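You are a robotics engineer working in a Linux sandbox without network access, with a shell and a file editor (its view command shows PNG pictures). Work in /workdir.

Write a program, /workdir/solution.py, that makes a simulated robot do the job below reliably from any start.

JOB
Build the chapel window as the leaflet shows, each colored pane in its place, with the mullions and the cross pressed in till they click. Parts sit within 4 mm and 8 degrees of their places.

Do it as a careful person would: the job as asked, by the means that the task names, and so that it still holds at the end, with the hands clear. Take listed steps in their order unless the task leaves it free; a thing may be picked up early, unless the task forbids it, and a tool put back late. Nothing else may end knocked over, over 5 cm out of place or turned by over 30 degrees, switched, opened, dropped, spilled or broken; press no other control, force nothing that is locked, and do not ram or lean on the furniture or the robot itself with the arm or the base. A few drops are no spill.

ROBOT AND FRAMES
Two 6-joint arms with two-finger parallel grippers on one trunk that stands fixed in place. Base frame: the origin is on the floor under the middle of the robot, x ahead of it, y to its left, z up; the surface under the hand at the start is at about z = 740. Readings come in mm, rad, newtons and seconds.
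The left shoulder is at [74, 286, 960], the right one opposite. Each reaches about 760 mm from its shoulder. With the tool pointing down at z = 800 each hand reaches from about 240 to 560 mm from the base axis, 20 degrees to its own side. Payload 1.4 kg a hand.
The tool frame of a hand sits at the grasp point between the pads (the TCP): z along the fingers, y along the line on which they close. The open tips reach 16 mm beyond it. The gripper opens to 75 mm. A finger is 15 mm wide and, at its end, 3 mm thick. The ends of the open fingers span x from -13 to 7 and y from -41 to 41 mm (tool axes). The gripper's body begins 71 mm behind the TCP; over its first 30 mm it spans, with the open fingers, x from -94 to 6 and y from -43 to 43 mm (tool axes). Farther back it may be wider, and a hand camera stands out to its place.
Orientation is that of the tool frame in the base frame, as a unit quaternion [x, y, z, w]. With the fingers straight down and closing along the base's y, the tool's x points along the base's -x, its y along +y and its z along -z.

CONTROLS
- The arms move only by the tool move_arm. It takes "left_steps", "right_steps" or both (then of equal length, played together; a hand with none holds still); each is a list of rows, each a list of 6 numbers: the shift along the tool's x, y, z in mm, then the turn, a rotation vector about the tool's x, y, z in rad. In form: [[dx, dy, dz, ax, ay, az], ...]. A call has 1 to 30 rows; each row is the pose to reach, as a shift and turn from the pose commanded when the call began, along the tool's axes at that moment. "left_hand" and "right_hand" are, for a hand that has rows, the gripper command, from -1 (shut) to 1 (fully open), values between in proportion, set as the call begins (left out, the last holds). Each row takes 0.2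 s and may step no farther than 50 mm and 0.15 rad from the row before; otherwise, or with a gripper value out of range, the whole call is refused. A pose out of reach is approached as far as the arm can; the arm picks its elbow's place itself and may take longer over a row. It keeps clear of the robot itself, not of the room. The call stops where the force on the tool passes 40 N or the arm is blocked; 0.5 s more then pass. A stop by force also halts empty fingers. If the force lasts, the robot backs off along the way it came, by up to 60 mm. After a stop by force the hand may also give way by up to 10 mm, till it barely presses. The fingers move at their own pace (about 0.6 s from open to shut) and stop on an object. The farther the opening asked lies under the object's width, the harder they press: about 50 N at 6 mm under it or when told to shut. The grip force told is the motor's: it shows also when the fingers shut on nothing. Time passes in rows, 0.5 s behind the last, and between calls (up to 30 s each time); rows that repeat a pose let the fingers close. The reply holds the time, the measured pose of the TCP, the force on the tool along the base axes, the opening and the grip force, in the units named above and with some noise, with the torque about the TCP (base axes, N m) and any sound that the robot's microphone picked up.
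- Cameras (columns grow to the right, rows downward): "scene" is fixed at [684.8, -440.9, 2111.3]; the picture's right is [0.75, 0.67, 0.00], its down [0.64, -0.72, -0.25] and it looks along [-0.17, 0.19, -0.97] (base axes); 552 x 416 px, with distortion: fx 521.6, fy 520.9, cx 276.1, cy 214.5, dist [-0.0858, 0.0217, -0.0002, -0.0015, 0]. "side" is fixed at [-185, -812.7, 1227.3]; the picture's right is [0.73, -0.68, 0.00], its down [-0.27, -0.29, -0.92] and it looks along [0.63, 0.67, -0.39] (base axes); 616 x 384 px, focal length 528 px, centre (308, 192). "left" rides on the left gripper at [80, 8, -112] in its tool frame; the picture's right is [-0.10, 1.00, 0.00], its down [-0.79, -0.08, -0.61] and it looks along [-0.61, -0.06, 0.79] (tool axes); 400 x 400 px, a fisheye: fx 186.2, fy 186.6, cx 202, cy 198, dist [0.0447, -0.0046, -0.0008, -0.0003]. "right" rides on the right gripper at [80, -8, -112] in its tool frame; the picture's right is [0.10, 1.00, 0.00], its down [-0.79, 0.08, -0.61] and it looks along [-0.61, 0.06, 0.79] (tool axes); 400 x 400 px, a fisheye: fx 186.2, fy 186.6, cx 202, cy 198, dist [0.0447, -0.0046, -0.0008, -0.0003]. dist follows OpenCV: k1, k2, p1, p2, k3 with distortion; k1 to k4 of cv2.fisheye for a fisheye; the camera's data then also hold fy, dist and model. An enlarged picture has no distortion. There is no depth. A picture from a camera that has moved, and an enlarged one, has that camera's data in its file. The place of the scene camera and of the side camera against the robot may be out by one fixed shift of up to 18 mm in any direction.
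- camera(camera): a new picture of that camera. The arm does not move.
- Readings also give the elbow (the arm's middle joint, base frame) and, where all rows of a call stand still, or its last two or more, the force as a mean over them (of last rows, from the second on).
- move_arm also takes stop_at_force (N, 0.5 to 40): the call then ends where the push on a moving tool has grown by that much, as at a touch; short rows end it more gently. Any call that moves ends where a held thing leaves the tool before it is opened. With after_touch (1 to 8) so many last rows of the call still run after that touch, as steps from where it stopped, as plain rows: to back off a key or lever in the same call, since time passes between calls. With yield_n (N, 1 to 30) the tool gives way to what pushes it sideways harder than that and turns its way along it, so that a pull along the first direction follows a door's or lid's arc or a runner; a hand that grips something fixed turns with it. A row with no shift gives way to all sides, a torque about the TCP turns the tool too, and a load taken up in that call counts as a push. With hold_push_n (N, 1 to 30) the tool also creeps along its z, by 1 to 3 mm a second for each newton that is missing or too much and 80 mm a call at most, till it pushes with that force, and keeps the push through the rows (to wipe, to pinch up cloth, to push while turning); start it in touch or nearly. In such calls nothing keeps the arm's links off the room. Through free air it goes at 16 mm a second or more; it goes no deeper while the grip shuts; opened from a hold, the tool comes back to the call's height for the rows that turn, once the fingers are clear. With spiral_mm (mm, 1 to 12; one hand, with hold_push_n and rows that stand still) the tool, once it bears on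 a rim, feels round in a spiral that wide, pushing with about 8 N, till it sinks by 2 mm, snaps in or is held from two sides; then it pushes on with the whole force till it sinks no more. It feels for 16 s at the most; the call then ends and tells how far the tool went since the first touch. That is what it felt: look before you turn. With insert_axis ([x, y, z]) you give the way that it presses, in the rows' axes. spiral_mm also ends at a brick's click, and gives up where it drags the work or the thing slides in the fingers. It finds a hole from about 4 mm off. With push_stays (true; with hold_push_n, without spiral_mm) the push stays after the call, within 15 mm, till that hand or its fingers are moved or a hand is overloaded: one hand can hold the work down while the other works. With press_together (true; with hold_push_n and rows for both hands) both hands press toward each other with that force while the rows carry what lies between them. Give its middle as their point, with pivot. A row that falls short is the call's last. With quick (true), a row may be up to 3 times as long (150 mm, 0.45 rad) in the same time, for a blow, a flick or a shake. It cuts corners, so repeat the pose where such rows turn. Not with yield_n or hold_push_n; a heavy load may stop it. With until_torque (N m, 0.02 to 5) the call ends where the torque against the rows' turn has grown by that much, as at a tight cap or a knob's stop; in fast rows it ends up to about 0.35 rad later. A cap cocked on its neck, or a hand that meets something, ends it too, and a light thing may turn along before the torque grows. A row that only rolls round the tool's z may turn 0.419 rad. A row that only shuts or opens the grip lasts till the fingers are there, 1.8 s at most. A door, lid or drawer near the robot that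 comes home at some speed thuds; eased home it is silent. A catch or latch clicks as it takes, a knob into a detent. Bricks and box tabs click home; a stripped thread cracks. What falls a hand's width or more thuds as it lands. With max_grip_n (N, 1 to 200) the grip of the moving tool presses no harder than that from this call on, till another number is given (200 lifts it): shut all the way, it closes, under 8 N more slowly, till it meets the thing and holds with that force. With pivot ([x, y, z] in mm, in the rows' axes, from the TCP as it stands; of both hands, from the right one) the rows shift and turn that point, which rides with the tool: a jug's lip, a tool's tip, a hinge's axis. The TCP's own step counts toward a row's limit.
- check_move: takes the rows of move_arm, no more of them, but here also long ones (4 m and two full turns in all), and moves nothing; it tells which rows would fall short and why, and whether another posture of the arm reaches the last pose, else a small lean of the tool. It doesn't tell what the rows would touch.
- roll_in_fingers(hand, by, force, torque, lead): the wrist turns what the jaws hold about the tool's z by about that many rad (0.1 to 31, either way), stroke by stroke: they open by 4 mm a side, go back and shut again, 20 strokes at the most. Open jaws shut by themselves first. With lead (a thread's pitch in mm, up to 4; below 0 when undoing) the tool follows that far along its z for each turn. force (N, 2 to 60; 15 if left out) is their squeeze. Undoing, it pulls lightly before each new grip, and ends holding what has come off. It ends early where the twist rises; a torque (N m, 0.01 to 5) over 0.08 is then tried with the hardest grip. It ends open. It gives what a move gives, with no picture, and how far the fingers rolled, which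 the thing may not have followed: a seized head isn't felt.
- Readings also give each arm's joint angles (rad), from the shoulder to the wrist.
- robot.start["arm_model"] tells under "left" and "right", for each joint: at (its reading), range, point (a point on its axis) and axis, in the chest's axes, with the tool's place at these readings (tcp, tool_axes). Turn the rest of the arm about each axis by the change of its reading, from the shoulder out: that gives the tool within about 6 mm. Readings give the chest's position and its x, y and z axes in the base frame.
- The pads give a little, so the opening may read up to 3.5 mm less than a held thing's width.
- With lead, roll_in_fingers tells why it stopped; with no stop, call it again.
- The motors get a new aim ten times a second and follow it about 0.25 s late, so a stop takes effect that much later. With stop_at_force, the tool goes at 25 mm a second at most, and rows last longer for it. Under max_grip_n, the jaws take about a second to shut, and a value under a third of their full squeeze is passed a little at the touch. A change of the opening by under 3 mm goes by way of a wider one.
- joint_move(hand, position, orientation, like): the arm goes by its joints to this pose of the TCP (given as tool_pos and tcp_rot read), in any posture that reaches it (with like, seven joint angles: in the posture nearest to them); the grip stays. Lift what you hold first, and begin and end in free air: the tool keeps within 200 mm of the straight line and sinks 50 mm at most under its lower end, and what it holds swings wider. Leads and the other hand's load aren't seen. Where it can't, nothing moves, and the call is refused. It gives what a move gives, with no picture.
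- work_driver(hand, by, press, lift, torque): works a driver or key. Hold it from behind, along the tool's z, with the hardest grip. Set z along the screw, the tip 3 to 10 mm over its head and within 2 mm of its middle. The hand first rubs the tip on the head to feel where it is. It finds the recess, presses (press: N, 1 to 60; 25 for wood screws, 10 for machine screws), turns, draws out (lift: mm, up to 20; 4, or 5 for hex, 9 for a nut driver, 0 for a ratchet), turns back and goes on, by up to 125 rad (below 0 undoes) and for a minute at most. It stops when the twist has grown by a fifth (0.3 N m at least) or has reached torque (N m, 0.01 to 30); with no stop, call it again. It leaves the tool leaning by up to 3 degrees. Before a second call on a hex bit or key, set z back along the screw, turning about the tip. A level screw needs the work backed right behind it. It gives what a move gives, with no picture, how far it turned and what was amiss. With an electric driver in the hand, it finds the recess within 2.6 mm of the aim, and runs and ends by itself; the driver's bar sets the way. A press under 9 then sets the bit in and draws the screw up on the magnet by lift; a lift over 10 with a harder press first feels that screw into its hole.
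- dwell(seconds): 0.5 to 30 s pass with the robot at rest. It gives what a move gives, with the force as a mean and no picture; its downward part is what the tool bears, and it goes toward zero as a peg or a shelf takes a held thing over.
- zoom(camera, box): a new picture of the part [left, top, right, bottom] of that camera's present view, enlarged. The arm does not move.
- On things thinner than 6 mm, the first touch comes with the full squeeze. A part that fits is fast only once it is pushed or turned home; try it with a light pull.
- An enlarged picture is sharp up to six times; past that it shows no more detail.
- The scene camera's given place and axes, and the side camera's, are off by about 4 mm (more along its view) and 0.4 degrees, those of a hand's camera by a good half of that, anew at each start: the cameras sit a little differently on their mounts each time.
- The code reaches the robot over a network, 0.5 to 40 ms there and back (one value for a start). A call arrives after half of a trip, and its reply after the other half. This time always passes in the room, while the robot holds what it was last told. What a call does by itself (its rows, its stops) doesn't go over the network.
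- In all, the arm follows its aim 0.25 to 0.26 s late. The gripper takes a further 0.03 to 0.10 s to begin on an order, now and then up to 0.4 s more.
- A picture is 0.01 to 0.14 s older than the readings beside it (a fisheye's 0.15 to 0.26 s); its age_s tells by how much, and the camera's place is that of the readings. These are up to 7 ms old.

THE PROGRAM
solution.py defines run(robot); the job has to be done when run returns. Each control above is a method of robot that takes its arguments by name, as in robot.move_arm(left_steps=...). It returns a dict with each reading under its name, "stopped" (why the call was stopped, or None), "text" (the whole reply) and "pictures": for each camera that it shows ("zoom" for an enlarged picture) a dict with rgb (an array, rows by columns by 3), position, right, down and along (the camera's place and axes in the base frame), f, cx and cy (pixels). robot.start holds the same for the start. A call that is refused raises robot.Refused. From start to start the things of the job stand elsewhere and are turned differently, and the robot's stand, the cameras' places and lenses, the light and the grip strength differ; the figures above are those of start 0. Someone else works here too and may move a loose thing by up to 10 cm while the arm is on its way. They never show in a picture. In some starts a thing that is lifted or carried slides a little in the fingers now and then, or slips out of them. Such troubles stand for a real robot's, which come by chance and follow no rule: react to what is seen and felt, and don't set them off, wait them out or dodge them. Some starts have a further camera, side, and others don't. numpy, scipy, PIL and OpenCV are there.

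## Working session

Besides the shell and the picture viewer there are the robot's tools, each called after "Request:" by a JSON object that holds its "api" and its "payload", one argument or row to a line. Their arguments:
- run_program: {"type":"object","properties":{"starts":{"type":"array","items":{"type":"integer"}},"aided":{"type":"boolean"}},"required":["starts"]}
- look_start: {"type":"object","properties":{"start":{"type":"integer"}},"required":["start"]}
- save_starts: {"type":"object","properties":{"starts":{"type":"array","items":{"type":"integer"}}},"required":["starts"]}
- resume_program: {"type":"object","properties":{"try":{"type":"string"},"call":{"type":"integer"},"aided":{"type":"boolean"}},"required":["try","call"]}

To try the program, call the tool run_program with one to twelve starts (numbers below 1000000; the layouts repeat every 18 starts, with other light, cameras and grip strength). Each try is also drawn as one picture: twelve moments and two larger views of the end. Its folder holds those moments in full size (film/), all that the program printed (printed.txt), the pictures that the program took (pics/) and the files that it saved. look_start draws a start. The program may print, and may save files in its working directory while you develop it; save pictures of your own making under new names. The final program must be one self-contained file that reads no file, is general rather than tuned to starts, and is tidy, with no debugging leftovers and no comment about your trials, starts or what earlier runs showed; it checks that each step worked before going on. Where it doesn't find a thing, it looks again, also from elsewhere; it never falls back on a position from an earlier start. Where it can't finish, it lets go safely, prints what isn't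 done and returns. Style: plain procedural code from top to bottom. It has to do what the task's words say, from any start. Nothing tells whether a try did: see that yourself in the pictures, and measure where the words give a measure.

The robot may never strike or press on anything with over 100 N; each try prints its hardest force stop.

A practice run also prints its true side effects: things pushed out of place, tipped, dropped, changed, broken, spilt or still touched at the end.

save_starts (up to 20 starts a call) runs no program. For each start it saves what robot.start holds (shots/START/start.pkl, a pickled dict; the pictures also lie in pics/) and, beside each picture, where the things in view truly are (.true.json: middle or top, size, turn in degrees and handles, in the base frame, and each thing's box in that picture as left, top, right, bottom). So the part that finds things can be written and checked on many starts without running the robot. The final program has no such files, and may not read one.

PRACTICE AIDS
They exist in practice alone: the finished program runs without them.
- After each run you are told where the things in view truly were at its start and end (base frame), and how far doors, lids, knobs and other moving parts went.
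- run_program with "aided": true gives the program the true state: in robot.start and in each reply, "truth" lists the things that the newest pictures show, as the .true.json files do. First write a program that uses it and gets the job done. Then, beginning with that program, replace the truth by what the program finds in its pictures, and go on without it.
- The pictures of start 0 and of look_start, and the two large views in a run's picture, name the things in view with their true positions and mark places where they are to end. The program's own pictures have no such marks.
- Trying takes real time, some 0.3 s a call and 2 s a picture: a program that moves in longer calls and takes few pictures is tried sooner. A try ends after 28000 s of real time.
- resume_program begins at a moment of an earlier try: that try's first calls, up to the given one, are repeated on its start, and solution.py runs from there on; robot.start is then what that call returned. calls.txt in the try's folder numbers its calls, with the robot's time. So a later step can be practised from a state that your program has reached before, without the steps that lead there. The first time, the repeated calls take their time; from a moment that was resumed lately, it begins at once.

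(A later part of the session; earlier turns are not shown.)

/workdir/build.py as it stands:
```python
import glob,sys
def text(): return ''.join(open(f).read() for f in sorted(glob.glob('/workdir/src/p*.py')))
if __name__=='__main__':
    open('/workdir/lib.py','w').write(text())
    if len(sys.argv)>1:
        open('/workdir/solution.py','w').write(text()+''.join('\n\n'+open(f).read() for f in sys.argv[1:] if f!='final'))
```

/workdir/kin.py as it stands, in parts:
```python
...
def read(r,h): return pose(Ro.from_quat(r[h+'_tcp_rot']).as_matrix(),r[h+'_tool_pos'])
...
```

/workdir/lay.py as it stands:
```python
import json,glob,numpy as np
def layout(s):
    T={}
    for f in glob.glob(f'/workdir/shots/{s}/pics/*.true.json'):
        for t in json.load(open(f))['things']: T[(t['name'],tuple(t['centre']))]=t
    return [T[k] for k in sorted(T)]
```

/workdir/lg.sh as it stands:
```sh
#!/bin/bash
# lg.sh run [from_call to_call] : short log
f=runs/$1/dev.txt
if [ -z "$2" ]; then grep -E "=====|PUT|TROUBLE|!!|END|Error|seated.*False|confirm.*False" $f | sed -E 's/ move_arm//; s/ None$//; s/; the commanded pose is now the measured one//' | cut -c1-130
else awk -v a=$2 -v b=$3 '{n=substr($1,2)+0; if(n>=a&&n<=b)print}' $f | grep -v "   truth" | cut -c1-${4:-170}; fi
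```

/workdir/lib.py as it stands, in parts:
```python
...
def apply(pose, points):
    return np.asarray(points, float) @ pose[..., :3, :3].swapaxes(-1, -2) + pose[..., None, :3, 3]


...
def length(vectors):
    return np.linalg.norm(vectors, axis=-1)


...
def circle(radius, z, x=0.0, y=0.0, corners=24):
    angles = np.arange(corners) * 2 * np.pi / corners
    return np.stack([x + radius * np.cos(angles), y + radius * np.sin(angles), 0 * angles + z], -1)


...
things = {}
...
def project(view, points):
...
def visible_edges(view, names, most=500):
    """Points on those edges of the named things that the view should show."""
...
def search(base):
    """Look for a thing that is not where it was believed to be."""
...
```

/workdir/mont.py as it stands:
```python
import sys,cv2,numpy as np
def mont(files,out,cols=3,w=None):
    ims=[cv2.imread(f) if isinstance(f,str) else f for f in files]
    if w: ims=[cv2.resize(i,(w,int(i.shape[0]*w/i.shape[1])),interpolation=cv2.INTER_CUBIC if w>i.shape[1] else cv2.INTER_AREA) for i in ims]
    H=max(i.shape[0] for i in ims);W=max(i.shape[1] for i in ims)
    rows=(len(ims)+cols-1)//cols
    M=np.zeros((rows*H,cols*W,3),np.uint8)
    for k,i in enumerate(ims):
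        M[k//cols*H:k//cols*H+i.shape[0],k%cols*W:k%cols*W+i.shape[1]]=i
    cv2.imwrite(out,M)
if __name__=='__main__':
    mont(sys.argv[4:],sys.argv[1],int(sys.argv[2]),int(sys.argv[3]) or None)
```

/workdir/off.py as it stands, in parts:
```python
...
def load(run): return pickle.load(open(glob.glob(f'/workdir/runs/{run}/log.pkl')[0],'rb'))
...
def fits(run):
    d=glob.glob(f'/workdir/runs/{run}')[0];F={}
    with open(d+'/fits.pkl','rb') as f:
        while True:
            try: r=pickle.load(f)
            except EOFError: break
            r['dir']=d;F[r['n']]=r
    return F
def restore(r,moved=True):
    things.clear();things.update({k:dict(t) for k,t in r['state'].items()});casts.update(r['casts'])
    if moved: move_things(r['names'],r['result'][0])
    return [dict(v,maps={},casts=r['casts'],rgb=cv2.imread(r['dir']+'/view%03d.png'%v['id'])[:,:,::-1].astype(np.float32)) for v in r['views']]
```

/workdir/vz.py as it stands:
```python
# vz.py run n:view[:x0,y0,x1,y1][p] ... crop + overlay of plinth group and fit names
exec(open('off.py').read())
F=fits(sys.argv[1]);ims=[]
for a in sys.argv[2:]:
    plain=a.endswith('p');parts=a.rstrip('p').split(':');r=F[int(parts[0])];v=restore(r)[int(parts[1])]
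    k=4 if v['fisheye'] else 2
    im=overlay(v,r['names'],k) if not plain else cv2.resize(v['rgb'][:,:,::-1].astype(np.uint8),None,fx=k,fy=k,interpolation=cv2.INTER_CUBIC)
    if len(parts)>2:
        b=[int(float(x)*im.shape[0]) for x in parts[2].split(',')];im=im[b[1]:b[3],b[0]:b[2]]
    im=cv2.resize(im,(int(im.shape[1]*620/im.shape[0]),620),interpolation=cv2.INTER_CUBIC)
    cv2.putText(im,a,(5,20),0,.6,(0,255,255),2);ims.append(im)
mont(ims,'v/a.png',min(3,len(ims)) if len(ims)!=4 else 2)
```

```bash
cd /workdir && ./lg.sh 028_start24 | grep -v "snap$" | cut -c1-110; echo;  ./lg.sh 028_start28 | grep -v "snap$" | cut -c1-110
```

```text
[31 93s] ===== light 2 light -> plinth left 38 tilt 24 cost 0.03
[58 154s] PUT light 2 latched 0
[60 197s] ===== mullion 2 mullion -> [352. 501.] left 16 tilt 32 cost 1.85
[84 278s] PUT mullion 2 latched 0
[86 309s] ===== mullion 3 mullion -> [413. 376.] left 16 tilt 40 cost 1.98
[108 370s] PUT mullion 3 latched 0
[108 370s] ===== light 1 light -> plinth left 38 tilt 40 cost 0.43
[118 397s] TROUBLE there is no free way for the left arm | missing None [('light 1', 36.2), (None, 75.1)]
[157 493s] PUT light 1 latched 0
[157 493s] ===== mullion 1 mullion -> plinth left 16 tilt 24 cost 0.16
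[182 551s] PUT mullion 1 latched 1
[182 551s] ===== mullion 2 mullion -> plinth left 18 tilt 24 cost 0.41
[228 670s] PUT mullion 2 latched 2
[228 670s] ===== mullion 4 mullion -> plinth left 16 tilt 40 cost 0.45
[253 734s] PUT mullion 4 latched 3
[253 734s] ===== mullion 3 mullion -> plinth left 16 tilt 24 cost 0.65
[306 880s] PUT mullion 3 latched 4
[307 888s] ===== pane 4 green pane -> [ 373. -102.] right 56 tilt 24 cost 1.57
[332 949s] PUT pane 4 latched 4
[332 949s] ===== pane 4 green pane -> plinth left 56 tilt 24 cost 0.03
[361 1017s] PUT pane 4 latched 4
[361 1017s] ===== pane 9 red pane -> plinth left 56 tilt 48 cost 0.49
[388 1082s] PUT pane 9 latched 4
[389 1089s] ===== pane 2 green pane -> [457. -21.] right 56 tilt 24 cost 1.80
[412 1154s] PUT pane 2 latched 4
[412 1154s] ===== pane 2 green pane -> plinth left 56 tilt 32 cost 0.18
[437 1219s] PUT pane 2 latched 4
[437 1219s] ===== pane 6 blue pane -> plinth left 56 tilt 56 cost 0.81
[461 1275s] PUT pane 6 latched 4
[462 1283s] ===== pane 3 yellow pane -> [399.  -3.] right 56 tilt 32 cost 1.77
[485 1346s] PUT pane 3 latched 4
[485 1346s] ===== pane 3 yellow pane -> plinth left 56 tilt 24 cost 0.09
[518 1429s] PUT pane 3 latched 4
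[518 1429s] ===== pane 7 blue pane -> plinth right 56 tilt 56 cost 1.72
[540 1483s]    !! pop
[545 1492s] PUT pane 7 latched 3
[545 1492s] ===== mullion 4 mullion -> plinth left 16 tilt 24 cost 0.53
[554 1517s]    !! pop, snap, pop
[558 1530s]    !! pop
[561 1538s] ===== mullion 3 mullion -> plinth right 16 tilt 56 cost 0.62
[575 1579s]    !! pop
[584 1612s] ===== mullion 2 mullion -> plinth left 16 tilt 24 cost 0.53
[597 1646s] ===== mullion 1 mullion -> plinth left 16 tilt 24 cost 0.53
[616 1686s] ===== mullion 4 mullion -> plinth left 18 tilt 32 cost 0.68
[632 1724s] ===== mullion 3 mullion -> plinth right 18 tilt 64 cost 0.90
[651 1779s] ===== pane 8 purple pane -> [355. -25.] right 56 tilt 24 cost 1.57
[676 1851s] PUT pane 8 latched 4
[676 1851s] ===== pane 8 purple pane -> plinth left 56 tilt 24 cost 0.03
[697 1928s]    !! pop
[700 1935s] PUT pane 8 latched 3
[700 1936s] ===== mullion 1 mullion -> plinth left 16 tilt 24 cost 1.03
[709 1961s]    !! pop, pop
[712 1970s] ===== mullion 2 mullion -> plinth left 16 tilt 24 cost 1.03
[722 2001s]    !! pop
[725 2011s] ===== mullion 4 mullion -> plinth left 16 tilt 24 cost 1.03
[735 2041s]    !! pop
[738 2050s] ===== mullion 3 mullion -> plinth right 16 tilt 56 cost 1.11
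[752 2091s]    !! pop
[768 2150s] seated mullion 3 False
[768 2150s] TROUBLE mullion 3 does not sit in its place | missing mullion 3 [(None, 25.3), (None, 25.2)]
[779 2185s] ===== mullion 1 mullion -> plinth left 18 tilt 16 cost 0.93
[794 2232s]    !! pop
[797 2242s] ===== mullion 2 mullion -> plinth left 18 tilt 24 cost 1.04
[812 2289s]    !! pop
[815 2299s] ===== mullion 4 mullion -> plinth left 16 tilt 24 cost 1.04
[827 2346s]    !! pop
[830 2355s] ===== mullion 1 mullion -> plinth left 16 tilt 24 cost 1.53
[845 2398s] TROUBLE a catch is open | missing None [(None, 24.7), (None, 25.2)]
[849 2404s] TROUBLE a catch is open | missing None [(None, 24.7), (None, 25.2)]
[853 2409s] TROUBLE a catch is open | missing None [(None, 24.7), (None, 25.2)]
[857 2414s] TROUBLE a catch is open | missing None [(None, 24.7), (None, 25.2)]
[861 2419s] TROUBLE a catch is open | missing None [(None, 24.7), (None, 25.2)]
[868 2431s] END latched 1 filled 12 t 1856.6

[31 93s] ===== light 1 light -> plinth left 38 tilt 24 cost 0.03
[58 157s] PUT light 1 latched 0
[60 206s] ===== mullion 4 mullion -> [333. 393.] left 16 tilt 32 cost 2.23
[87 282s] PUT mullion 4 latched 0
[87 282s] ===== light 2 light -> plinth left 38 tilt 40 cost 0.73
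[92 303s] TROUBLE the light 2 is not where it was | missing light 2 [(None, 52.0), (None, 75.1)]
[104 374s] ===== mullion 2 mullion -> [340. 511.] left 16 tilt 24 cost 2.13
[126 432s] PUT mullion 2 latched 0
[128 476s] ===== mullion 3 mullion -> [396. 479.] left 16 tilt 24 cost 2.16
[152 534s] PUT mullion 3 latched 0
[152 535s] ===== light 2 light -> plinth left 38 tilt 40 cost 0.85
[183 622s] PUT light 2 latched 0
[183 622s] ===== mullion 2 mullion -> plinth left 18 tilt 24 cost 0.18
[211 697s] PUT mullion 2 latched 1
[211 697s] ===== mullion 3 mullion -> plinth left 18 tilt 24 cost 0.18
[239 766s] PUT mullion 3 latched 2
[239 766s] ===== mullion 4 mullion -> plinth left 18 tilt 32 cost 0.32
[275 853s] PUT mullion 4 latched 3
[276 863s] ===== mullion 1 mullion -> [379.  49.] left 16 tilt 24 cost 2.34
[299 927s] PUT mullion 1 latched 3
[299 927s] ===== mullion 1 mullion -> plinth right 16 tilt 64 cost 0.77
[344 1047s] TROUBLE mullion 1 does not go in | missing None [(None, 25.1), ('mullion 1', 15.4)]
[370 1107s] PUT mullion 1 latched 4
[370 1107s] ===== pane 4 green pane -> plinth right 56 tilt 48 cost 0.45
[395 1166s]    !! pop
[398 1171s] PUT pane 4 latched 3
[398 1171s] ===== mullion 2 mullion -> plinth right 16 tilt 40 cost 0.31
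[410 1194s] ===== pane 9 red pane -> plinth right 56 tilt 56 cost 0.59
[432 1242s]    !! thud
[448 1293s] seated pane 9 False
[448 1293s] TROUBLE pane 9 does not sit in its place | missing pane 9 [(None, 25.1), (None, 65.4)]
[460 1331s] TROUBLE no hand can take a red pane to its place | missing pane 9 [(None, 25.1), (None, 65.4)]
[472 1368s] TROUBLE no hand can take a red pane to its place | missing pane 9 [(None, 25.1), (None, 65.4)]
[484 1403s] TROUBLE no hand can take a red pane to its place | missing pane 9 [(None, 25.1), (None, 65.4)]
[496 1436s] TROUBLE no hand can take a red pane to its place | missing pane 9 [(None, 25.1), (None, 65.4)]
[508 1469s] TROUBLE no hand can take a red pane to its place | missing pane 9 [(None, 25.1), (None, 65.4)]
[523 1513s] END latched 4 filled 7 t 1204.4
```

```bash
cd /workdir && ./lg.sh 028_start21 283 294 230;  ./lg.sh 028_start21 305 320 230; ./lg.sh 028_start21 366 386 260; ./lg.sh 028_start21 444 458 230
```

```text
[285 740s]   fit#109 pane 9 2 found 0.96 move [-1.4  0.3  0.4] [ 0.1 -0.  -1.5]
[285 740s]   fit#110 plinth 2 found 0.88 move [-2.1  1.1 -2.8] [0.2 0.5 0.1]
[288 746s]   fit#111 pane 9 2 found 0.91 move [0.2 0.5 0.3] [-1.3  0.3 -0.7]
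[288 746s]   fit#112 pane 9 2 found 0.92 move [-1.7  0.2 -0.2] [-0.9 -5.1  0.2]
[288 747s]   fit#113 plinth 2 found 0.92 move [1.  1.9 1. ] [-0.  -0.   0.1]
[290 752s]     settle (0.7, 0.015) (-1.2 1.2 -3.6|1.1) (0.0 -0.2 0.4|0.3)
[290 752s] let go [0.2 0.  4.4] tilt 0.3 F[-1.   0.4 -1. ]
[291 754s]    !! move_arm thud None
[293 758s]   fit#114 plinth 1 found 0.86 move [-0.2  0.9 -1.3] [0.1 0.1 0. ]
[294 759s]   fit#115 pane 9 2 found 1.00 move [-0.2  0.  -0.3] [ 0.1 -0.1 -0.1]
[294 759s] seated pane 9 True
[294 759s] PUT pane 9 latched 4
[294 759s] ===== pane 4 green pane -> plinth right 56 tilt 56 cost 0.70
[306 786s]   fit#118 pane 4 1 found 0.97 move [ 0.9  0.2 -0. ] [ 0.2 -0.8  0.6]
[309 796s]   fit#119 pane 4 2 found 0.95 move [-1.2 -0.1  0.1] [ 0.1 -1.5  0.8]
[309 797s]   fit#120 plinth 2 found 0.91 move [-2.5 -1.7  2.8] [-0.1  0.3  0.1]
[312 802s]   fit#121 pane 4 2 found 0.96 move [-0.1  0.1  0.3] [-0.   2.3  0. ]
[312 803s]   fit#122 plinth 2 found 0.92 move [ 1.5 -1.6  0.3] [-0.1 -0.1 -0.2]
[316 813s]     settle (0.7, 0.015) (-1.6 -2.9 -6.0|0.8) (-0.7 -0.7 -3.0|0.5) (-0.4 -0.3 -2.7|0.5) (-0.3 -0.2 -1.4|0.4)
[316 813s] let go [ 0.2 -0.3  2.6] tilt 0.3 F[ 3.3  3.3 -0.4]
[317 815s]    !! move_arm pop, thud None
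[319 819s]   fit#123 plinth 1 found 0.88 move [-0.1 -0.2 -2.5] [-0.1  0.1 -0.1]
[320 820s]   fit#124 pane 4 2 found 1.00 move [-0.2  0.  -0.4] [-0.3 -0.   0.4]
[320 820s] seated pane 4 True
[320 820s] PUT pane 4 latched 3
[320 820s] ===== mullion 3 mullion -> plinth left 18 tilt 32 cost 0.41
[368 935s]     settle (1.0, 0.02) (-1.0 0.2 -1.5|0.5) (0.1 -0.7 -0.5|0.4)
[369 937s] closed 55.4 [ 0.39 -0.    0.28]
[371 942s]   fit#136 pane 6 1 found 0.96 move [-1.6 -0.5  0.9] [-0.3  1.  -0.7]
[374 951s]   fit#137 pane 6 2 found 0.96 move [-1.2  0.3  0.2] [-0.3  1.3 -1.1]
[374 951s]   fit#138 plinth 2 found 0.90 move [ 1.5  4.1 -2.1] [0.7 0.3 0.2]
[377 957s]   fit#139 pane 6 2 found 0.96 move [-0.3 -0.   0. ] [ 0.  -0.3 -0.3]
[377 958s]   fit#140 plinth 2 found 0.92 move [1.1 1.7 1.5] [ 0.  -0.2  0.1]
[383 971s]     settle (0.7, 0.015) (-2.4 0.5 -3.9|1.5) (-0.9 0.2 2.3|0.5) (-1.5 0.3 -2.6|0.8) (1.0 -0.5 2.5|0.6) (-1.1 -0.1 -1.7|0.6) (0.5 -0.3 0.0|0.5)
[383 971s] let go [0.3 0.5 4. ] tilt 0.4 F[ 0.5  0.  -1. ]
[386 977s]   fit#141 plinth 1 found 0.81 move [-0.5 -1.7 -1.2] [-0.   0.1 -0.1]
[444 1143s] closed 55.5 [-0.88  0.   -0.44]
[446 1148s]   fit#163 pane 7 1 found 1.00 move [ 0.3 -0.4 -0.1] [-1.7 -0.4 -0.9]
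[447 1158s]    !! move_arm pop None
[450 1162s]   fit#164 pane 7 2 found 0.97 move [-0.9  0.2  0.5] [-0.  -0.7 -0.1]
[450 1163s]   fit#165 plinth 2 found 0.90 move [-1.8  1.4 -2.8] [ 0.5  0.5 -0.1]
[453 1169s]   fit#166 pane 7 2 found 0.96 move [ 0.1 -0.1  0.1] [0.2 0.3 0.2]
[453 1170s]   fit#167 plinth 2 found 0.94 move [0.6 0.5 0.9] [ 0.  -0.1  0.2]
[454 1173s]     settle (0.7, 0.015) (0.6 -0.4 0.4|0.2)
[454 1173s] let go [0.4 0.6 4.4] tilt 0.2 F[ 0.5 -0.9 -0.5]
[457 1179s]   fit#168 plinth 1 found 0.79 move [-0.6 -0.9 -0.6] [-0.  0. -0.]
[458 1180s]   fit#169 pane 7 2 found 0.36 move [ 0. -0. -0.] [-0.1 -0.1  0.2]
[458 1181s]   fit#170 pane 7 2 found 0.13 move [-0.   0.   0.7] [ 0.6  1.3 -0.4]
```

```bash
cd /workdir && ./lg.sh 028_start24 529 545 260;  ./lg.sh 028_start24 686 700 230; ./lg.sh 028_start28 383 398 230; ./lg.sh 028_start28 420 436 230
```

```text
[529 1452s]     settle (1.0, 0.02) (-1.0 -0.3 -1.3|0.2) (0.2 -0.1 0.0|0.3)
[530 1454s] closed 55.6 [-0.19  0.    0.21]
[532 1459s]   fit#189 pane 7 1 found 0.97 move [-1.4 -0.   3.3] [-0.   0.6  0.5]
[535 1469s]   fit#190 pane 7 2 found 0.95 move [-0.3 -0.1  0.2] [0.4 1.6 0.9]
[535 1469s]   fit#191 pane 7 2 found 0.95 move [ 0.5 -0.   0.1] [0.3 5.4 0.3]
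[535 1470s]   fit#192 plinth 2 found 0.95 move [ 4.3  8.2 12.4] [ 1.4 -0.4  0.5]
[538 1477s]   fit#193 pane 7 2 found 0.96 move [ 0.2 -0.   0. ] [0.  1.2 0.4]
[538 1478s]   fit#194 plinth 2 found 0.97 move [ 0.3 -0.4 -1.1] [ 0.1  0.1 -0.1]
[540 1483s]    !! move_arm pop None
[541 1485s]     settle (0.7, 0.015) (0.5 -1.9 -4.4|0.5) (-0.7 0.5 -5.2|0.8) (-0.2 0.3 -1.7|0.4)
[541 1485s] let go [-0.3 -0.2  2.3] tilt 0.3 F[ 1.1  2.9 -1. ]
[544 1490s]   fit#195 plinth 1 found 0.82 move [ 0.4  1.2 -0. ] [ 0. -0.  0.]
[545 1492s]   fit#196 pane 7 2 found 1.00 move [-0.  -0.   0.8] [ 0.3 -1.2  0.5]
[545 1492s] seated pane 7 True
[545 1492s] PUT pane 7 latched 3
[545 1492s] ===== mullion 4 mullion -> plinth left 16 tilt 24 cost 0.53
[686 1888s]     settle (1.0, 0.02) (1.7 -1.2 1.4|0.2) (-0.3 0.5 -0.3|0.4)
[687 1890s] closed 55.3 [0.22 0.   0.19]
[689 1898s]   fit#234 pane 8 1 found 1.00 move [-1.4  0.2 -0. ] [-0.1 -0.9 -0.2]
[692 1912s]   fit#235 pane 8 2 found 0.95 move [-1.5  0.3  0.8] [-0.3 -1.2 -0.6]
[692 1912s]   fit#236 pane 8 2 found 0.95 move [-1.7  0.3  0.9] [-0.2 -1.4 -0.5]
[692 1913s]   fit#237 plinth 2 found 0.92 move [-0.6  2.9 -2.4] [ 0.3  0.3 -0. ]
[695 1921s]   fit#238 pane 8 2 found 0.96 move [ 0.1 -0.2  0.1] [0.3 0.6 0.3]
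[695 1922s]   fit#239 plinth 2 found 0.90 move [-0.2 -2.   0.8] [-0.1 -0.  -0.3]
[696 1926s]     settle (0.7, 0.015) (-0.4 0.3 -0.5|0.4)
[696 1926s] let go [-0.3 -0.4  3.5] tilt 0.3 F[ 1.1 -0.2  0.1]
[697 1928s]    !! move_arm pop None
[699 1933s]   fit#240 plinth 1 found 0.88 move [ 0.7  1.2 -0.4] [ 0.  -0.   0.2]
[700 1935s]   fit#241 pane 8 2 found 1.00 move [-0.7 -0.   0.2] [-0.2  0.3  0.7]
[700 1935s] seated pane 8 True
[700 1935s] PUT pane 8 latched 3
[700 1936s] ===== mullion 1 mullion -> plinth left 16 tilt 24 cost 1.03
[385 1142s]   fit#127 pane 4 2 found 0.92 move [-0.4 -1.5  0.8] [-0.3  1.   0.8]
[385 1142s]   fit#128 pane 4 2 found 0.95 move [-1.9 -3.9 -0.3] [ 6.6 -2.7 -0.2]
[385 1143s]   fit#129 plinth 2 found 0.95 move [-0.9  1.2  6.9] [ 0.6 -0.  -0.2]
[388 1149s]   fit#130 pane 4 2 found 0.94 move [0.2 0.2 0.1] [-0.7  0.5  0.5]
[388 1149s]   fit#131 pane 4 2 found 0.93 move [-0.2 -0.2  0.1] [ 0.  -0.2 -0.3]
[388 1150s]   fit#132 plinth 2 found 0.95 move [ 0.9 -0.1 -1.2] [0.  0.  0.2]
[394 1164s]     settle (0.7, 0.015) (-0.7 1.2 -0.7|0.3) (-0.9 -1.1 -1.9|0.7) (0.7 0.5 1.8|0.5) (-0.1 0.6 1.6|0.3) (0.2 0.6 1.7|0.4) (-0.3 0.1 0.0|0.4)
[394 1164s] let go [-0.3 -0.1  4. ] tilt 0.4 F[-1.8 -2.1 -1.9]
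[395 1166s]    !! move_arm pop None
[397 1170s]   fit#133 plinth 1 found 0.92 move [-1.6  0.6 -0.1] [0. 0. 0.]
[398 1171s]   fit#134 pane 4 2 found 1.00 move [-0.  -0.1 -1. ] [-1.2  0.6 -0. ]
[398 1171s] seated pane 4 True
[398 1171s] PUT pane 4 latched 3
[398 1171s] ===== mullion 2 mullion -> plinth right 16 tilt 40 cost 0.31
[420 1212s]     settle (1.0, 0.02) (0.5 0.9 1.1|0.4) (0.5 0.1 0.1|0.4)
[421 1214s] closed 55.3 [-0.32  0.    0.4 ]
[423 1218s]   fit#141 pane 9 1 found 0.96 move [ 0.1  0.2 -0.6] [-0.2 -0.4 -0.5]
[426 1229s]   fit#142 pane 9 2 found 0.97 move [-0.1 -0.6  0.2] [0.2 0.4 0.8]
[426 1229s]   fit#143 plinth 2 found 0.94 move [ 4.2 -2.8  4.9] [ 0.2 -0.2 -0.5]
[429 1235s]   fit#144 pane 9 2 found 0.96 move [-0.3 -0.5 -0. ] [ 1.2 -0.6  0. ]
[429 1236s]   fit#145 plinth 2 found 0.94 move [-0.1  1.1  0.7] [ 0.1 -0.1  0.2]
[431 1241s]     settle (0.7, 0.015) (0.0 0.4 5.0|0.8) (-0.0 0.1 1.0|0.6)
[431 1241s] let go [-0.1  0.1  5. ] tilt 0.5 F[1.3 0.5 0.3]
[432 1242s]    !! move_arm thud None
[434 1246s]   fit#146 plinth 1 found 0.85 move [-0.8 -1.3 -1.8] [-0.1  0.2 -0.1]
[435 1248s]   fit#147 pane 9 2 found 0.67 move [-2.  -4.2 -7.4] [ 4.1 -1.4 -0.8]
[435 1248s]   fit#148 pane 9 2 found 0.73 move [ -0.9  -1.8 -12.9] [ 3.3  0.3 -0.9]
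```

```bash
cd /workdir && ./lg.sh 028_start24 545 651 150 | grep -vE "fit#.*plinth|settle \(2.5|seated|let go"; grep "truth" runs/028_start24/dev.txt | head -3 | tr '|' '\n' | grep mull
```

```text
[545 1492s]   fit#196 pane 7 2 found 1.00 move [-0.  -0.   0.8] [ 0.3 -1.2  0.5]
[545 1492s] PUT pane 7 latched 3
[545 1492s] ===== mullion 4 mullion -> plinth left 16 tilt 24 cost 0.53
[550 1508s]   fit#198 mullion 4 1 found 0.94 move [ 0.  -0.4 -0. ] [-1.2 -0.  -0. ]
[553 1513s]     settle (1.0, 0.02) (-0.0 0.6 0.3|0.3)
[554 1517s]    !! move_arm pop, snap, pop None
[554 1517s] closed 15.4 [-0.05  0.   -0.18]
[557 1528s] pressed  [ 1.3 -0.9  7.3] 2 of 4
[558 1530s]    !! move_arm pop None
[561 1538s]   fit#200 mullion 4 2 found 0.95 move [-0.  -0.7  0. ] [-0.4  0.1 -0.9]
[561 1538s]   fit#201 mullion 4 2 found 0.93 move [-0.4 -0.6  0.3] [-0.5  0.1 -1.1]
[561 1538s] ===== mullion 3 mullion -> plinth right 16 tilt 56 cost 0.62
[566 1556s]   fit#203 mullion 3 1 found 0.89 move [-0.1  0.  -0. ] [ 0.2 -0.6 -0.1]
[570 1564s]     settle (1.0, 0.02) (-0.7 -0.4 1.2|0.5) (0.1 0.4 0.0|0.2)
[571 1566s] closed 15.2 [ 0.22  0.   -0.11]
[574 1577s] pressed  [-0.3 -0.1  7.5] 1 of 4
[575 1579s]    !! move_arm pop None
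[578 1589s]   fit#205 mullion 3 2 found 0.96 move [-0.7  0.3  0.4] [ 2.3 -0.2  0.7]
[584 1612s]   fit#207 mullion 3 2 found 0.89 move [-0.  -0.6  0.7] [-0.   0.8  0.2]
[584 1612s]   fit#208 mullion 3 2 found 0.91 move [ 0.1 -0.7  0.7] [-0.1  0.7  0.2]
[584 1612s] ===== mullion 2 mullion -> plinth left 16 tilt 24 cost 0.53
[586 1618s]   fit#210 mullion 2 1 found 0.94 move [-0.2 -0.7 -0. ] [-0.4 -0.  -1.6]
[589 1623s]     settle (1.0, 0.02) (0.5 -0.1 0.1|0.3)
[590 1627s]    !! move_arm snap None
[590 1627s] closed 15.1 [-0.06  0.   -0.04]
[593 1638s] pressed  [0.3 0.7 8.6] 1 of 4
[597 1646s]   fit#212 mullion 2 2 found 0.96 move [0.1 0.1 0.4] [-0.   0.2 -2.2]
[597 1646s] ===== mullion 1 mullion -> plinth left 16 tilt 24 cost 0.53
[599 1651s]   fit#214 mullion 1 1 found 0.88 move [ 0.1  0.4 -0. ] [ 0.2  0.1 -0.3]
[608 1666s]     settle (1.0, 0.02) (1.5 -0.1 2.6|0.3) (-1.7 0.2 0.8|0.7) (-1.6 0.2 -2.3|0.9) (1.4 -0.0 1.0|0.2) (-2.5 0.3 -2.5|0.7) (-0.4 0.1 0.2|0.2)
[609 1669s]    !! move_arm snap None
[609 1669s] closed 15.2 [ 0.34  0.   -0.38]
[612 1679s] pressed  [-1.9  0.   6.6] 2 of 4
[616 1686s]   fit#216 mullion 1 2 found 0.91 move [-0.1  0.2  0. ] [ 0.1  0.5 -0.4]
[616 1686s]   fit#217 mullion 1 2 found 0.91 move [-0.9  0.3  0.2] [ 0.1  0.7 -0.6]
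[616 1686s] ===== mullion 4 mullion -> plinth left 18 tilt 32 cost 0.68
[619 1695s]   fit#219 mullion 4 1 found 0.93 move [-0.3  0.1  0. ] [ 0.   0.1 -0.9]
[624 1704s]     settle (1.0, 0.02) (0.8 0.4 3.0|0.2) (1.0 0.3 2.7|0.2) (0.4 -0.4 0.3|0.3)
[625 1707s]    !! move_arm snap None
[625 1707s] closed 17.1 [-0.51  0.   -0.21]
[628 1717s] pressed  [-0.5  0.9  7.9] 3 of 4
[632 1724s]   fit#221 mullion 4 2 found 0.99 move [-0.1 -0.2 -0.4] [ 0.5 -0.1 -0. ]
[632 1724s] ===== mullion 3 mullion -> plinth right 18 tilt 64 cost 0.90
[637 1746s]   fit#223 mullion 3 1 found 0.95 move [-0.  -0.1  0. ] [ 0.2  0.3 -1.3]
[644 1758s]     settle (1.0, 0.02) (0.5 0.4 3.2|0.4) (1.5 -0.9 2.9|0.3) (1.3 -0.7 0.6|0.3) (0.7 -0.0 1.5|0.1) (-0.4 0.4 1.5|0.3)
[645 1761s] closed 17.0 [-1.9   0.   -0.18]
[646 1764s]    !! move_arm snap None
[646 1764s] pressed  [-0.4  0.2  4.5] 4 of 4
[650 1773s]   fit#225 mullion 3 2 found 0.98 move [-0.1 -0.1  0.5] [-0.3  0.  -0.4]
[651 1779s] ===== pane 8 purple pane -> [355. -25.] right 56 tilt 24 cost 1.57
 oved mullion [603, 502, 820] z746-895 y-97 t0 
 oved mullion [431, 376, 814] z740-889 y-59 t0 
 oved mullion [372, 504, 814] z740-889 y-134 t0
 oved mullion [519, 124, 823] z748-897 y-90 t0 
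 oved mullion [521, 56, 824] z749-899 y-90 t4 
 oved mullion [520, 188, 822] z748-897 y90 t0
 oved mullion [519, 126, 823] z748-897 y-91 t0 
 oved mullion [520, 57, 824] z749-899 y-90 t4 
 oved mullion [520, 189, 823] z748-897 y89 t0
```

```bash
cd /workdir && cat > seg.py <<'EOF'
import sys,re
# seg.py run a b : calls with sounds
for l in open('runs/%s/calls.txt'%sys.argv[1]):
    m=re.match(r'\s*(\d+)',l)
    if m and int(sys.argv[2])<=int(m[1])<=int(sys.argv[3]): print(l[:200].rstrip())
EOF
python3 seg.py 028_start18 331 334; cat > t25.py <<'EOF'
exec(open('off.py').read())
import glob
for f in sorted(glob.glob('runs/028_start18/ck03[1-7]*.pkl')):
    st,b,A,c,n,parts=pickle.load(open(f,'rb'));print(n,A['right']['read'],A['right']['aim'],A['right']['offset'])
EOF
python3 t25.py
```

```text
331 723.1 s move_arm
332 724.7 s move_arm
333 726.4 s move_arm
334 726.5 s camera
320 [0.885 0.721 1.163 0.806 2.105 0.752] [0.887 0.711 1.16  0.807 2.1   0.753] [-0.042 -0.002  0.016  0.065 -0.012 -0.022]
338 [0.67  0.482 1.571 0.646 1.801 0.665] [0.67  0.559 1.313 0.818 1.802 0.663] [-0.046 -0.002  0.015  0.066 -0.012 -0.022]
354 [0.568 0.363 1.726 0.623 1.791 0.529] [0.564 0.425 1.52  0.758 1.791 0.526] [-0.041  0.006  0.002  0.062 -0.015 -0.011]
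372 [0.408 0.23  1.89  0.555 1.735 0.382] [0.406 0.291 1.699 0.679 1.737 0.379] [-0.03   0.013 -0.002  0.065 -0.013  0.008]
```

```bash
cd /workdir && cat > t26.py <<'EOF'
import glob,re
for f in sorted(glob.glob('runs/0[12][0-9]_*/dev.txt')):
    cur=None;out=[]
    L=open(f).read().split('\n')
    for i,l in enumerate(L):
        if '=====' in l:
            cur='pane' in l and '-> [' not in l;info=re.search(r'(left|right) (\d+) tilt (\d+)',l+L[i+1]);snd=[];pos=None;st=''
        if not cur: continue
        if 'settle (0.7' in l: st=re.findall(r'\(([-\d.]+) ([-\d.]+) ([-\d.]+)\|',l);st='min%.1f'%min([float(x[2]) for x in st]+[0])
        if re.search(r'\] (over|let go) \[',l): pos=re.search(r'(over|let go) (\[.*?\])',l)[2];snd.append('|')
        if '!!' in l: snd.append(l.split('move_arm')[-1].replace(' None','')[:20])
        if 'placed' in l or 'seated' in l:
            out.append('%s%s/%s %s %s %s %s'%(info[1][0],info[2],info[3],re.sub(r'\s+',' ',pos or ''),st,''.join(snd),'BAD' if 'False' in l else ''));cur=None
    if out: print(f[5:-8],' ;; '.join(out))
EOF
python3 t26.py
```

```text
019_start7 r56/32 [0.32 0.45 2.22]  | pop, pop  ;; r56/24 [-0.29 -0.28 2.07]  | pop  ;; r56/24 [0.26 0.45 1.39]  | pop snap thud  ;; r56/32 [-0.1 0. 2.12]  |  ;; r56/24 [0.63 0.02 1.7 ]  |  ;; r56/16 [ 0.16 -0.34 1.79]   pop| snap pop  ;; r56/32 [-0.26 0.22 2.65]  | snap  ;; r56/24 [ 0.22 -0.47 3.06]  | pop  ;; r56/24 [0.28 0.14 2.61]  | 
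022_start0 r56/40 [-0.23 -0.09 1.87] min-1.6 |  ;; r5/24 [0.36 0.21 2.54] min0.0 |  ;; r56/24 [-0.42 0.11 1.29] min-0.7 |  ;; r56/40 [-0.11 0.22 0.75] min-1.7 |  ;; r56/24 [-0.25 0.12 2.04] min-0.3 |  ;; r56/24 [-0.36 -0.36 1.69] min-0.3 |  ;; r56/40 [-0.62 -0.12 1.78] min-0.2 |  ;; r56/24 [ 0.13 -0.38 3.02] min0.0 |  ;; r5/24 [0.01 0.26 1.79] min-0.2 | 
022_start1 r56/48 [0.02 0.24 1.64] min-0.7 |  ;; r5/32 [-0.37 -0.16 1.72] min-0.3 |  ;; r56/48 [-0.29 -0.01 2.77] min-2.6 |  ;; r5/32 [-0.99 0.32 0.48] min-2.8 | pop 
022_start11 r56/24 [-0.42 -0.13 1.57] min-0.5 |  ;; r56/24 [-0.32 0.3 2.76] min0.0 |  ;; r56/32 [-0.29 0.32 1.48] min-3.8 |  ;; r56/24 [ 0.45 -0.15 2.05] min0.0 |  ;; r56/24 [-0.13 0.24 1.14] min-1.5 |  ;; r56/32 [ 0.4 -0.54 2.2 ] min-0.4 |  ;; r56/24 [-0.42 0.07 2.52] min0.0 |  ;; r56/24 [-0.11 0.2 0.99] min-1.0  pop|  ;; r56/32 [ 0.25 -0.08 0.93] min-1.1 | 
028_start18 r56/40 [ 0.4 -0.3 3.3] min-1.1 | BAD ;; r56/32 [-0.3 0.2 5.7] min0.0  pop, pop| 
028_start21 l56/24 [ 0.2 -0.2 2.4] min-3.4 |  ;; l56/48 [0.2 0. 4.4] min-3.6 | thud  ;; r56/56 [ 0.2 -0.3 2.6] min-6.0 | pop, thud  ;; l56/56 [0.3 0.5 4. ] min-3.9 | BAD ;; l56/24 [0.4 0.6 4.4] min0.0  pop| BAD
028_start24 l56/24 [-0.1 -0.5 4.5] min0.0 |  ;; l56/48 [0.3 0.1 3.1] min-2.1 |  ;; l56/32 [-0.1 -0.2 4.2] min-1.6 |  ;; l56/56 [-0.2 -0.4 3.3] min-1.4 |  ;; l56/24 [0.2 0.1 2.3] min-2.1 |  ;; r56/56 [-0.3 -0.2 2.3] min-5.2  pop|  ;; l56/24 [-0.3 -0.4 3.5] min-0.5 | pop 
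028_start28 r56/48 [-0.3 -0.1 4. ] min-1.9 | pop  ;; r56/56 [-0.1 0.1 5. ] min0.0 | thud BAD
```

```bash
cd /workdir && python3 vz.py 028_start21 139:1 141:0:.3,.05,.8,.55p 143:0:.2,.05,.8,.65p && cp v/a.png v/b.png && python3 vz.py 028_start28 144:1 146:0:.3,.05,.8,.55p 147:1 && python3 -c "
import cv2,numpy as np
a,b=cv2.imread('v/b.png'),cv2.imread('v/a.png');cv2.imwrite('v/a.png',np.vstack([a,b]))"
```

```text
(no output)
```

View /workdir/v/a.png

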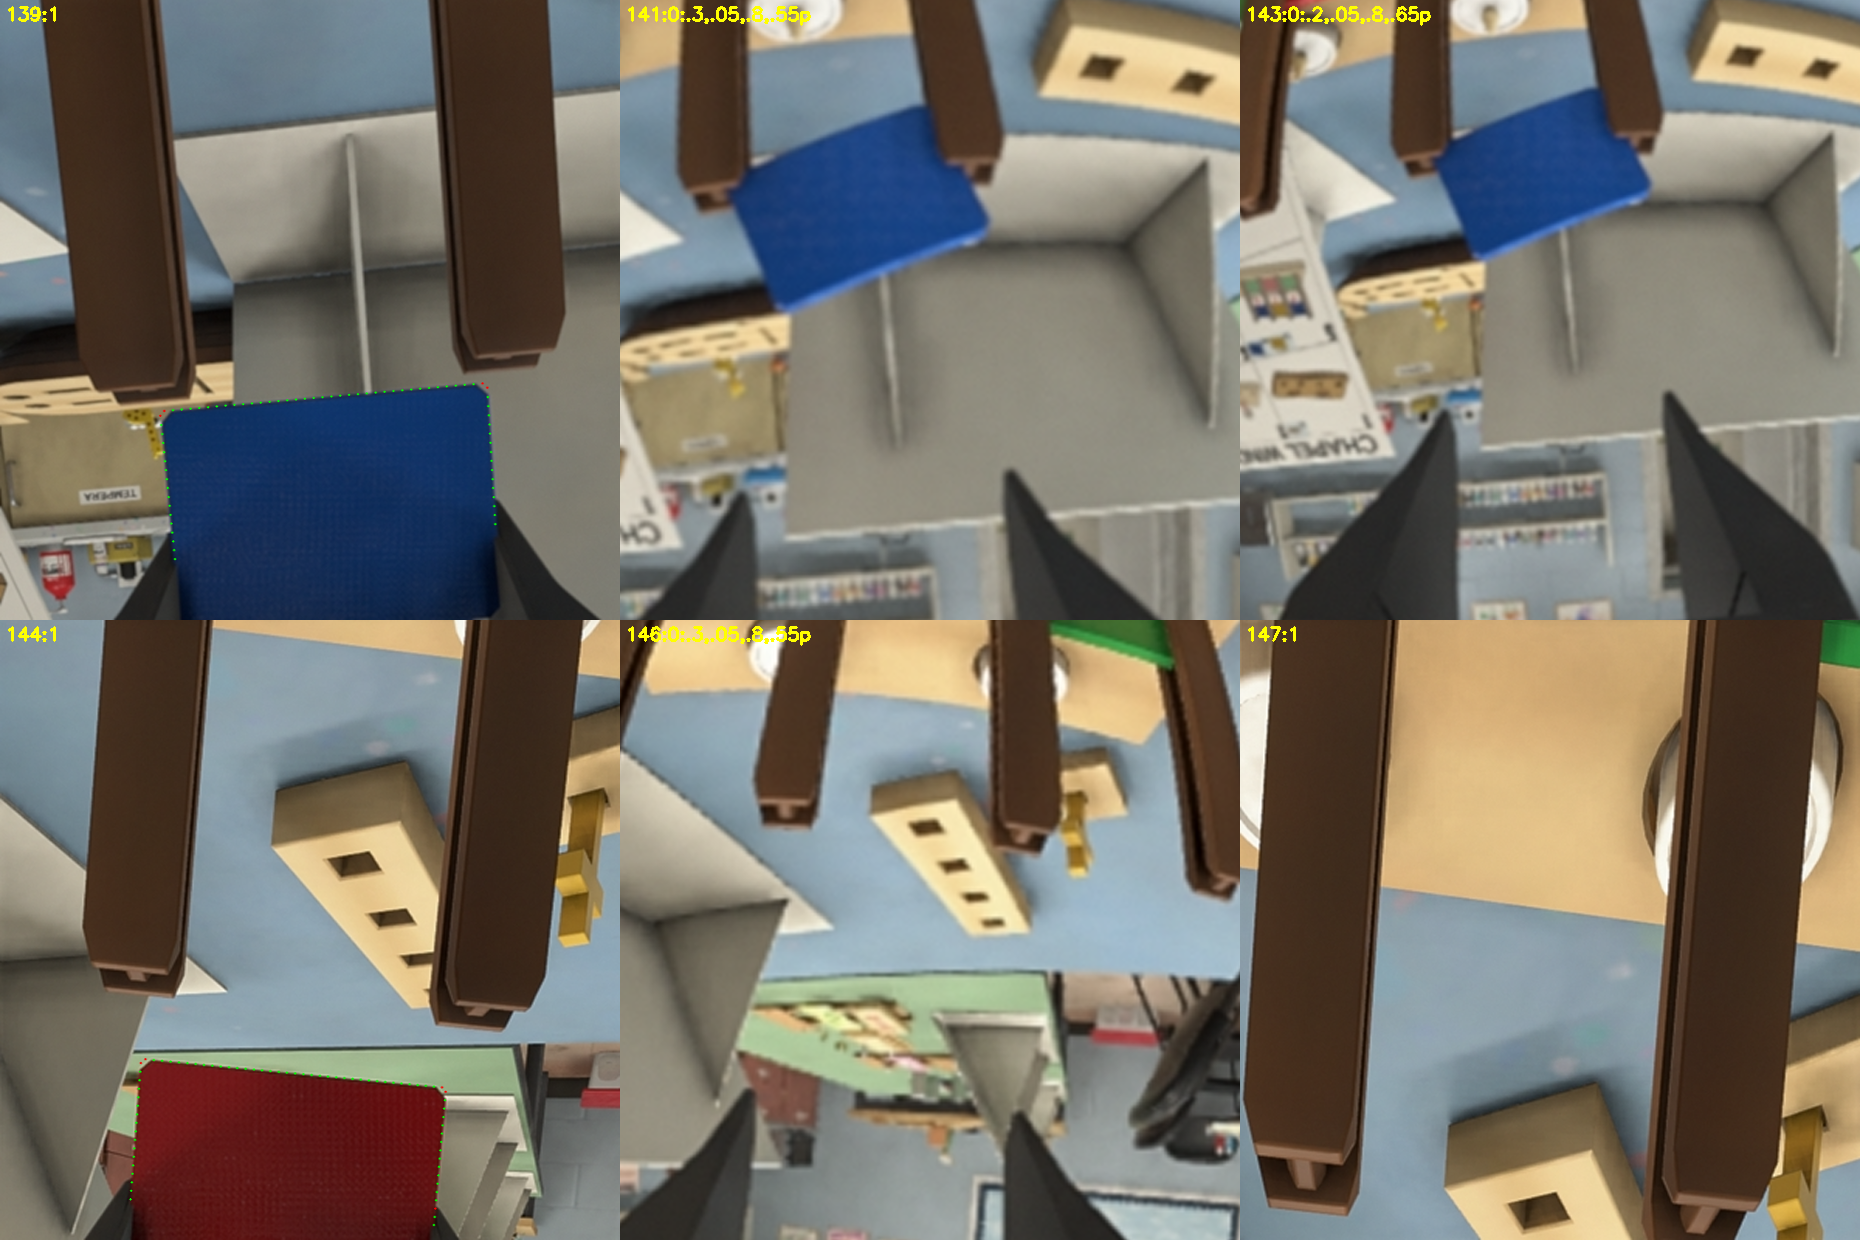

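```bash
cd /workdir && grep -E "fit#.*pane [0-9] 2" runs/022_start1/dev.txt runs/022_start0/dev.txt | head -24 | cut -c1-110; python3 - <<'EOF'
exec(open('/workdir/off.py').read())
F=fits('028_start21');v=restore(F[139])[1];print(v['rgb'].shape,v['focal'])
EOF
```

```text
runs/022_start1/dev.txt:[228 693s]   fit#86 pane 4 2 found 0.96 move [-1.8  1.6  0.8] [ 0.1 -0.5  0.5]
runs/022_start1/dev.txt:[232 701s]   fit#88 pane 4 2 found 0.97 move [-0.5  0.4 -0.2] [-1.  -1.6  0.3]
runs/022_start1/dev.txt:[238 714s]   fit#91 pane 4 2 found 0.98 move [-0.2  0.1  1.4] [-0.4 -1.1 -0.5]
runs/022_start1/dev.txt:[251 752s]   fit#96 pane 9 2 found 0.94 move [0.1 0.7 0.3] [ 1.  -0.2  0.4]
runs/022_start1/dev.txt:[251 753s]   fit#97 pane 9 2 found 0.93 move [ 1.2  2.7 -1.4] [-0.5  0.5  0.5]
runs/022_start1/dev.txt:[254 760s]   fit#99 pane 9 2 found 0.92 move [ 0.  -0.3 -0.1] [ 0.4  0.3 -0.4]
runs/022_start1/dev.txt:[254 760s]   fit#100 pane 9 2 found 0.86 move [-0.4 -1.2  0.7] [ 1.1 -0.1 -0.5]
runs/022_start1/dev.txt:[263 782s]   fit#103 pane 9 2 found 0.00 move [0. 0. 0.] [0. 0. 0.]
runs/022_start1/dev.txt:[293 867s]   fit#111 pane 6 2 found 0.92 move [-1.1  0.7  0.7] [0.5 0.1 0.5]
runs/022_start1/dev.txt:[293 867s]   fit#112 pane 6 2 found 0.96 move [-3.2  2.4 -0.3] [-4.5 -6.3 -0.2]
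runs/022_start1/dev.txt:[296 874s]   fit#114 pane 6 2 found 0.94 move [-0.1  0.1 -0. ] [-0.5 -0.3 -0.7]
runs/022_start1/dev.txt:[296 874s]   fit#115 pane 6 2 found 0.95 move [-0.1  0.1 -0. ] [-0.6 -0.3 -0.8]
runs/022_start1/dev.txt:[305 897s]   fit#118 pane 6 2 found 0.89 move [-0.3  0.2  1. ] [-0.5 -0.5 -0.1]
runs/022_start1/dev.txt:[324 941s]   fit#123 pane 3 2 found 0.95 move [-0.1  0.4 -0.6] [-0.8  0.2  0.4]
runs/022_start1/dev.txt:[329 952s]   fit#125 pane 3 2 found 0.97 move [ 0.1  0.1 -0.2] [ 0.1  0.1 -0.2]
runs/022_start1/dev.txt:[341 978s]   fit#128 pane 3 2 found 1.00 move [ 0.  -0.2  0.3] [-0.1 -0.4 -0.1]
runs/022_start0/dev.txt:[242 719s]   fit#92 pane 4 2 found 0.85 move [-1.6  0.2  0.3] [-0.2 -1.3 -0. ]
runs/022_start0/dev.txt:[242 719s]   fit#93 pane 4 2 found 0.96 move [-3.9  0.4 -0.8] [-0.7 -8.4 -0.2]
runs/022_start0/dev.txt:[246 728s]   fit#95 pane 4 2 found 0.93 move [ 0.9 -0.   0.2] [0.2 2.5 0. ]
runs/022_start0/dev.txt:[246 728s]   fit#96 pane 4 2 found 0.89 move [ 1.7 -0.   0.4] [ 0.2  5.2 -0.1]
runs/022_start0/dev.txt:[252 742s]   fit#99 pane 4 2 found 1.00 move [-0.1  0.  -0.1] [ 0.3  0.1 -0.4]
runs/022_start0/dev.txt:[311 922s]   fit#112 pane 9 2 found 0.87 move [-0.6 -0.1  0.3] [-0.3 -0.6  0.8]
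runs/022_start0/dev.txt:[311 923s]   fit#113 pane 9 2 found 0.88 move [ 0.2 -1.5  1.7] [ 0.6 -0.5 -1.3]
runs/022_start0/dev.txt:[314 929s]   fit#115 pane 9 2 found 0.89 move [-0.  -0.   0.1] [ 0.1  0.  -0.1]
(400, 400, 3) [496.1 496.1]
```

```bash
cd /workdir && cat > vc.py <<'EOF'
# vc.py run:n:view:name:x,y,z:halfmm ... crop round a point of a thing, with thin model lines
exec(open('off.py').read())
ims=[];C={}
for a in sys.argv[1:]:
    run,n,k,pt,half=a.split(':');F=C.setdefault(run,fits(run));r=F[int(n)];v=restore(r)[int(k)];name=r['names'][0]
    P=apply(things[name]['pose'],[eval(pt)]);u=project(v,P)[0];s=v['focal'][0]/length(P[0]-v['pose'][:3,3]);h=float(half)*s;K=310/h
    M=np.array([[K,0,310-K*u[0]],[0,K,310-K*u[1]]]);im=cv2.warpAffine(v['rgb'][:,:,::-1].astype(np.uint8),M,(620,620),flags=cv2.INTER_CUBIC)
    im=(255*(im/255.)**0.6).astype(np.uint8)
    e=visible_edges(v,r['names'],2000)
    for p in project(v,e['at']): cv2.circle(im,tuple((M@np.r_[p,1]).round().astype(int).tolist()),2,(0,255,255),-1)
    cv2.putText(im,a,(5,20),0,.6,(0,255,255),2);ims.append(im)
mont(ims,'v/a.png',3)
EOF
python3 vc.py 028_start21:139:1:-28,0,3:9 028_start21:139:1:28,0,3:9 028_start18:86:1:28,0,3:9 022_start1:99:1:0,0,15:35 022_start1:125:1:0,0,15:35 022_start0:115:1:0,0,15:35
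```

```text
(no output)
```

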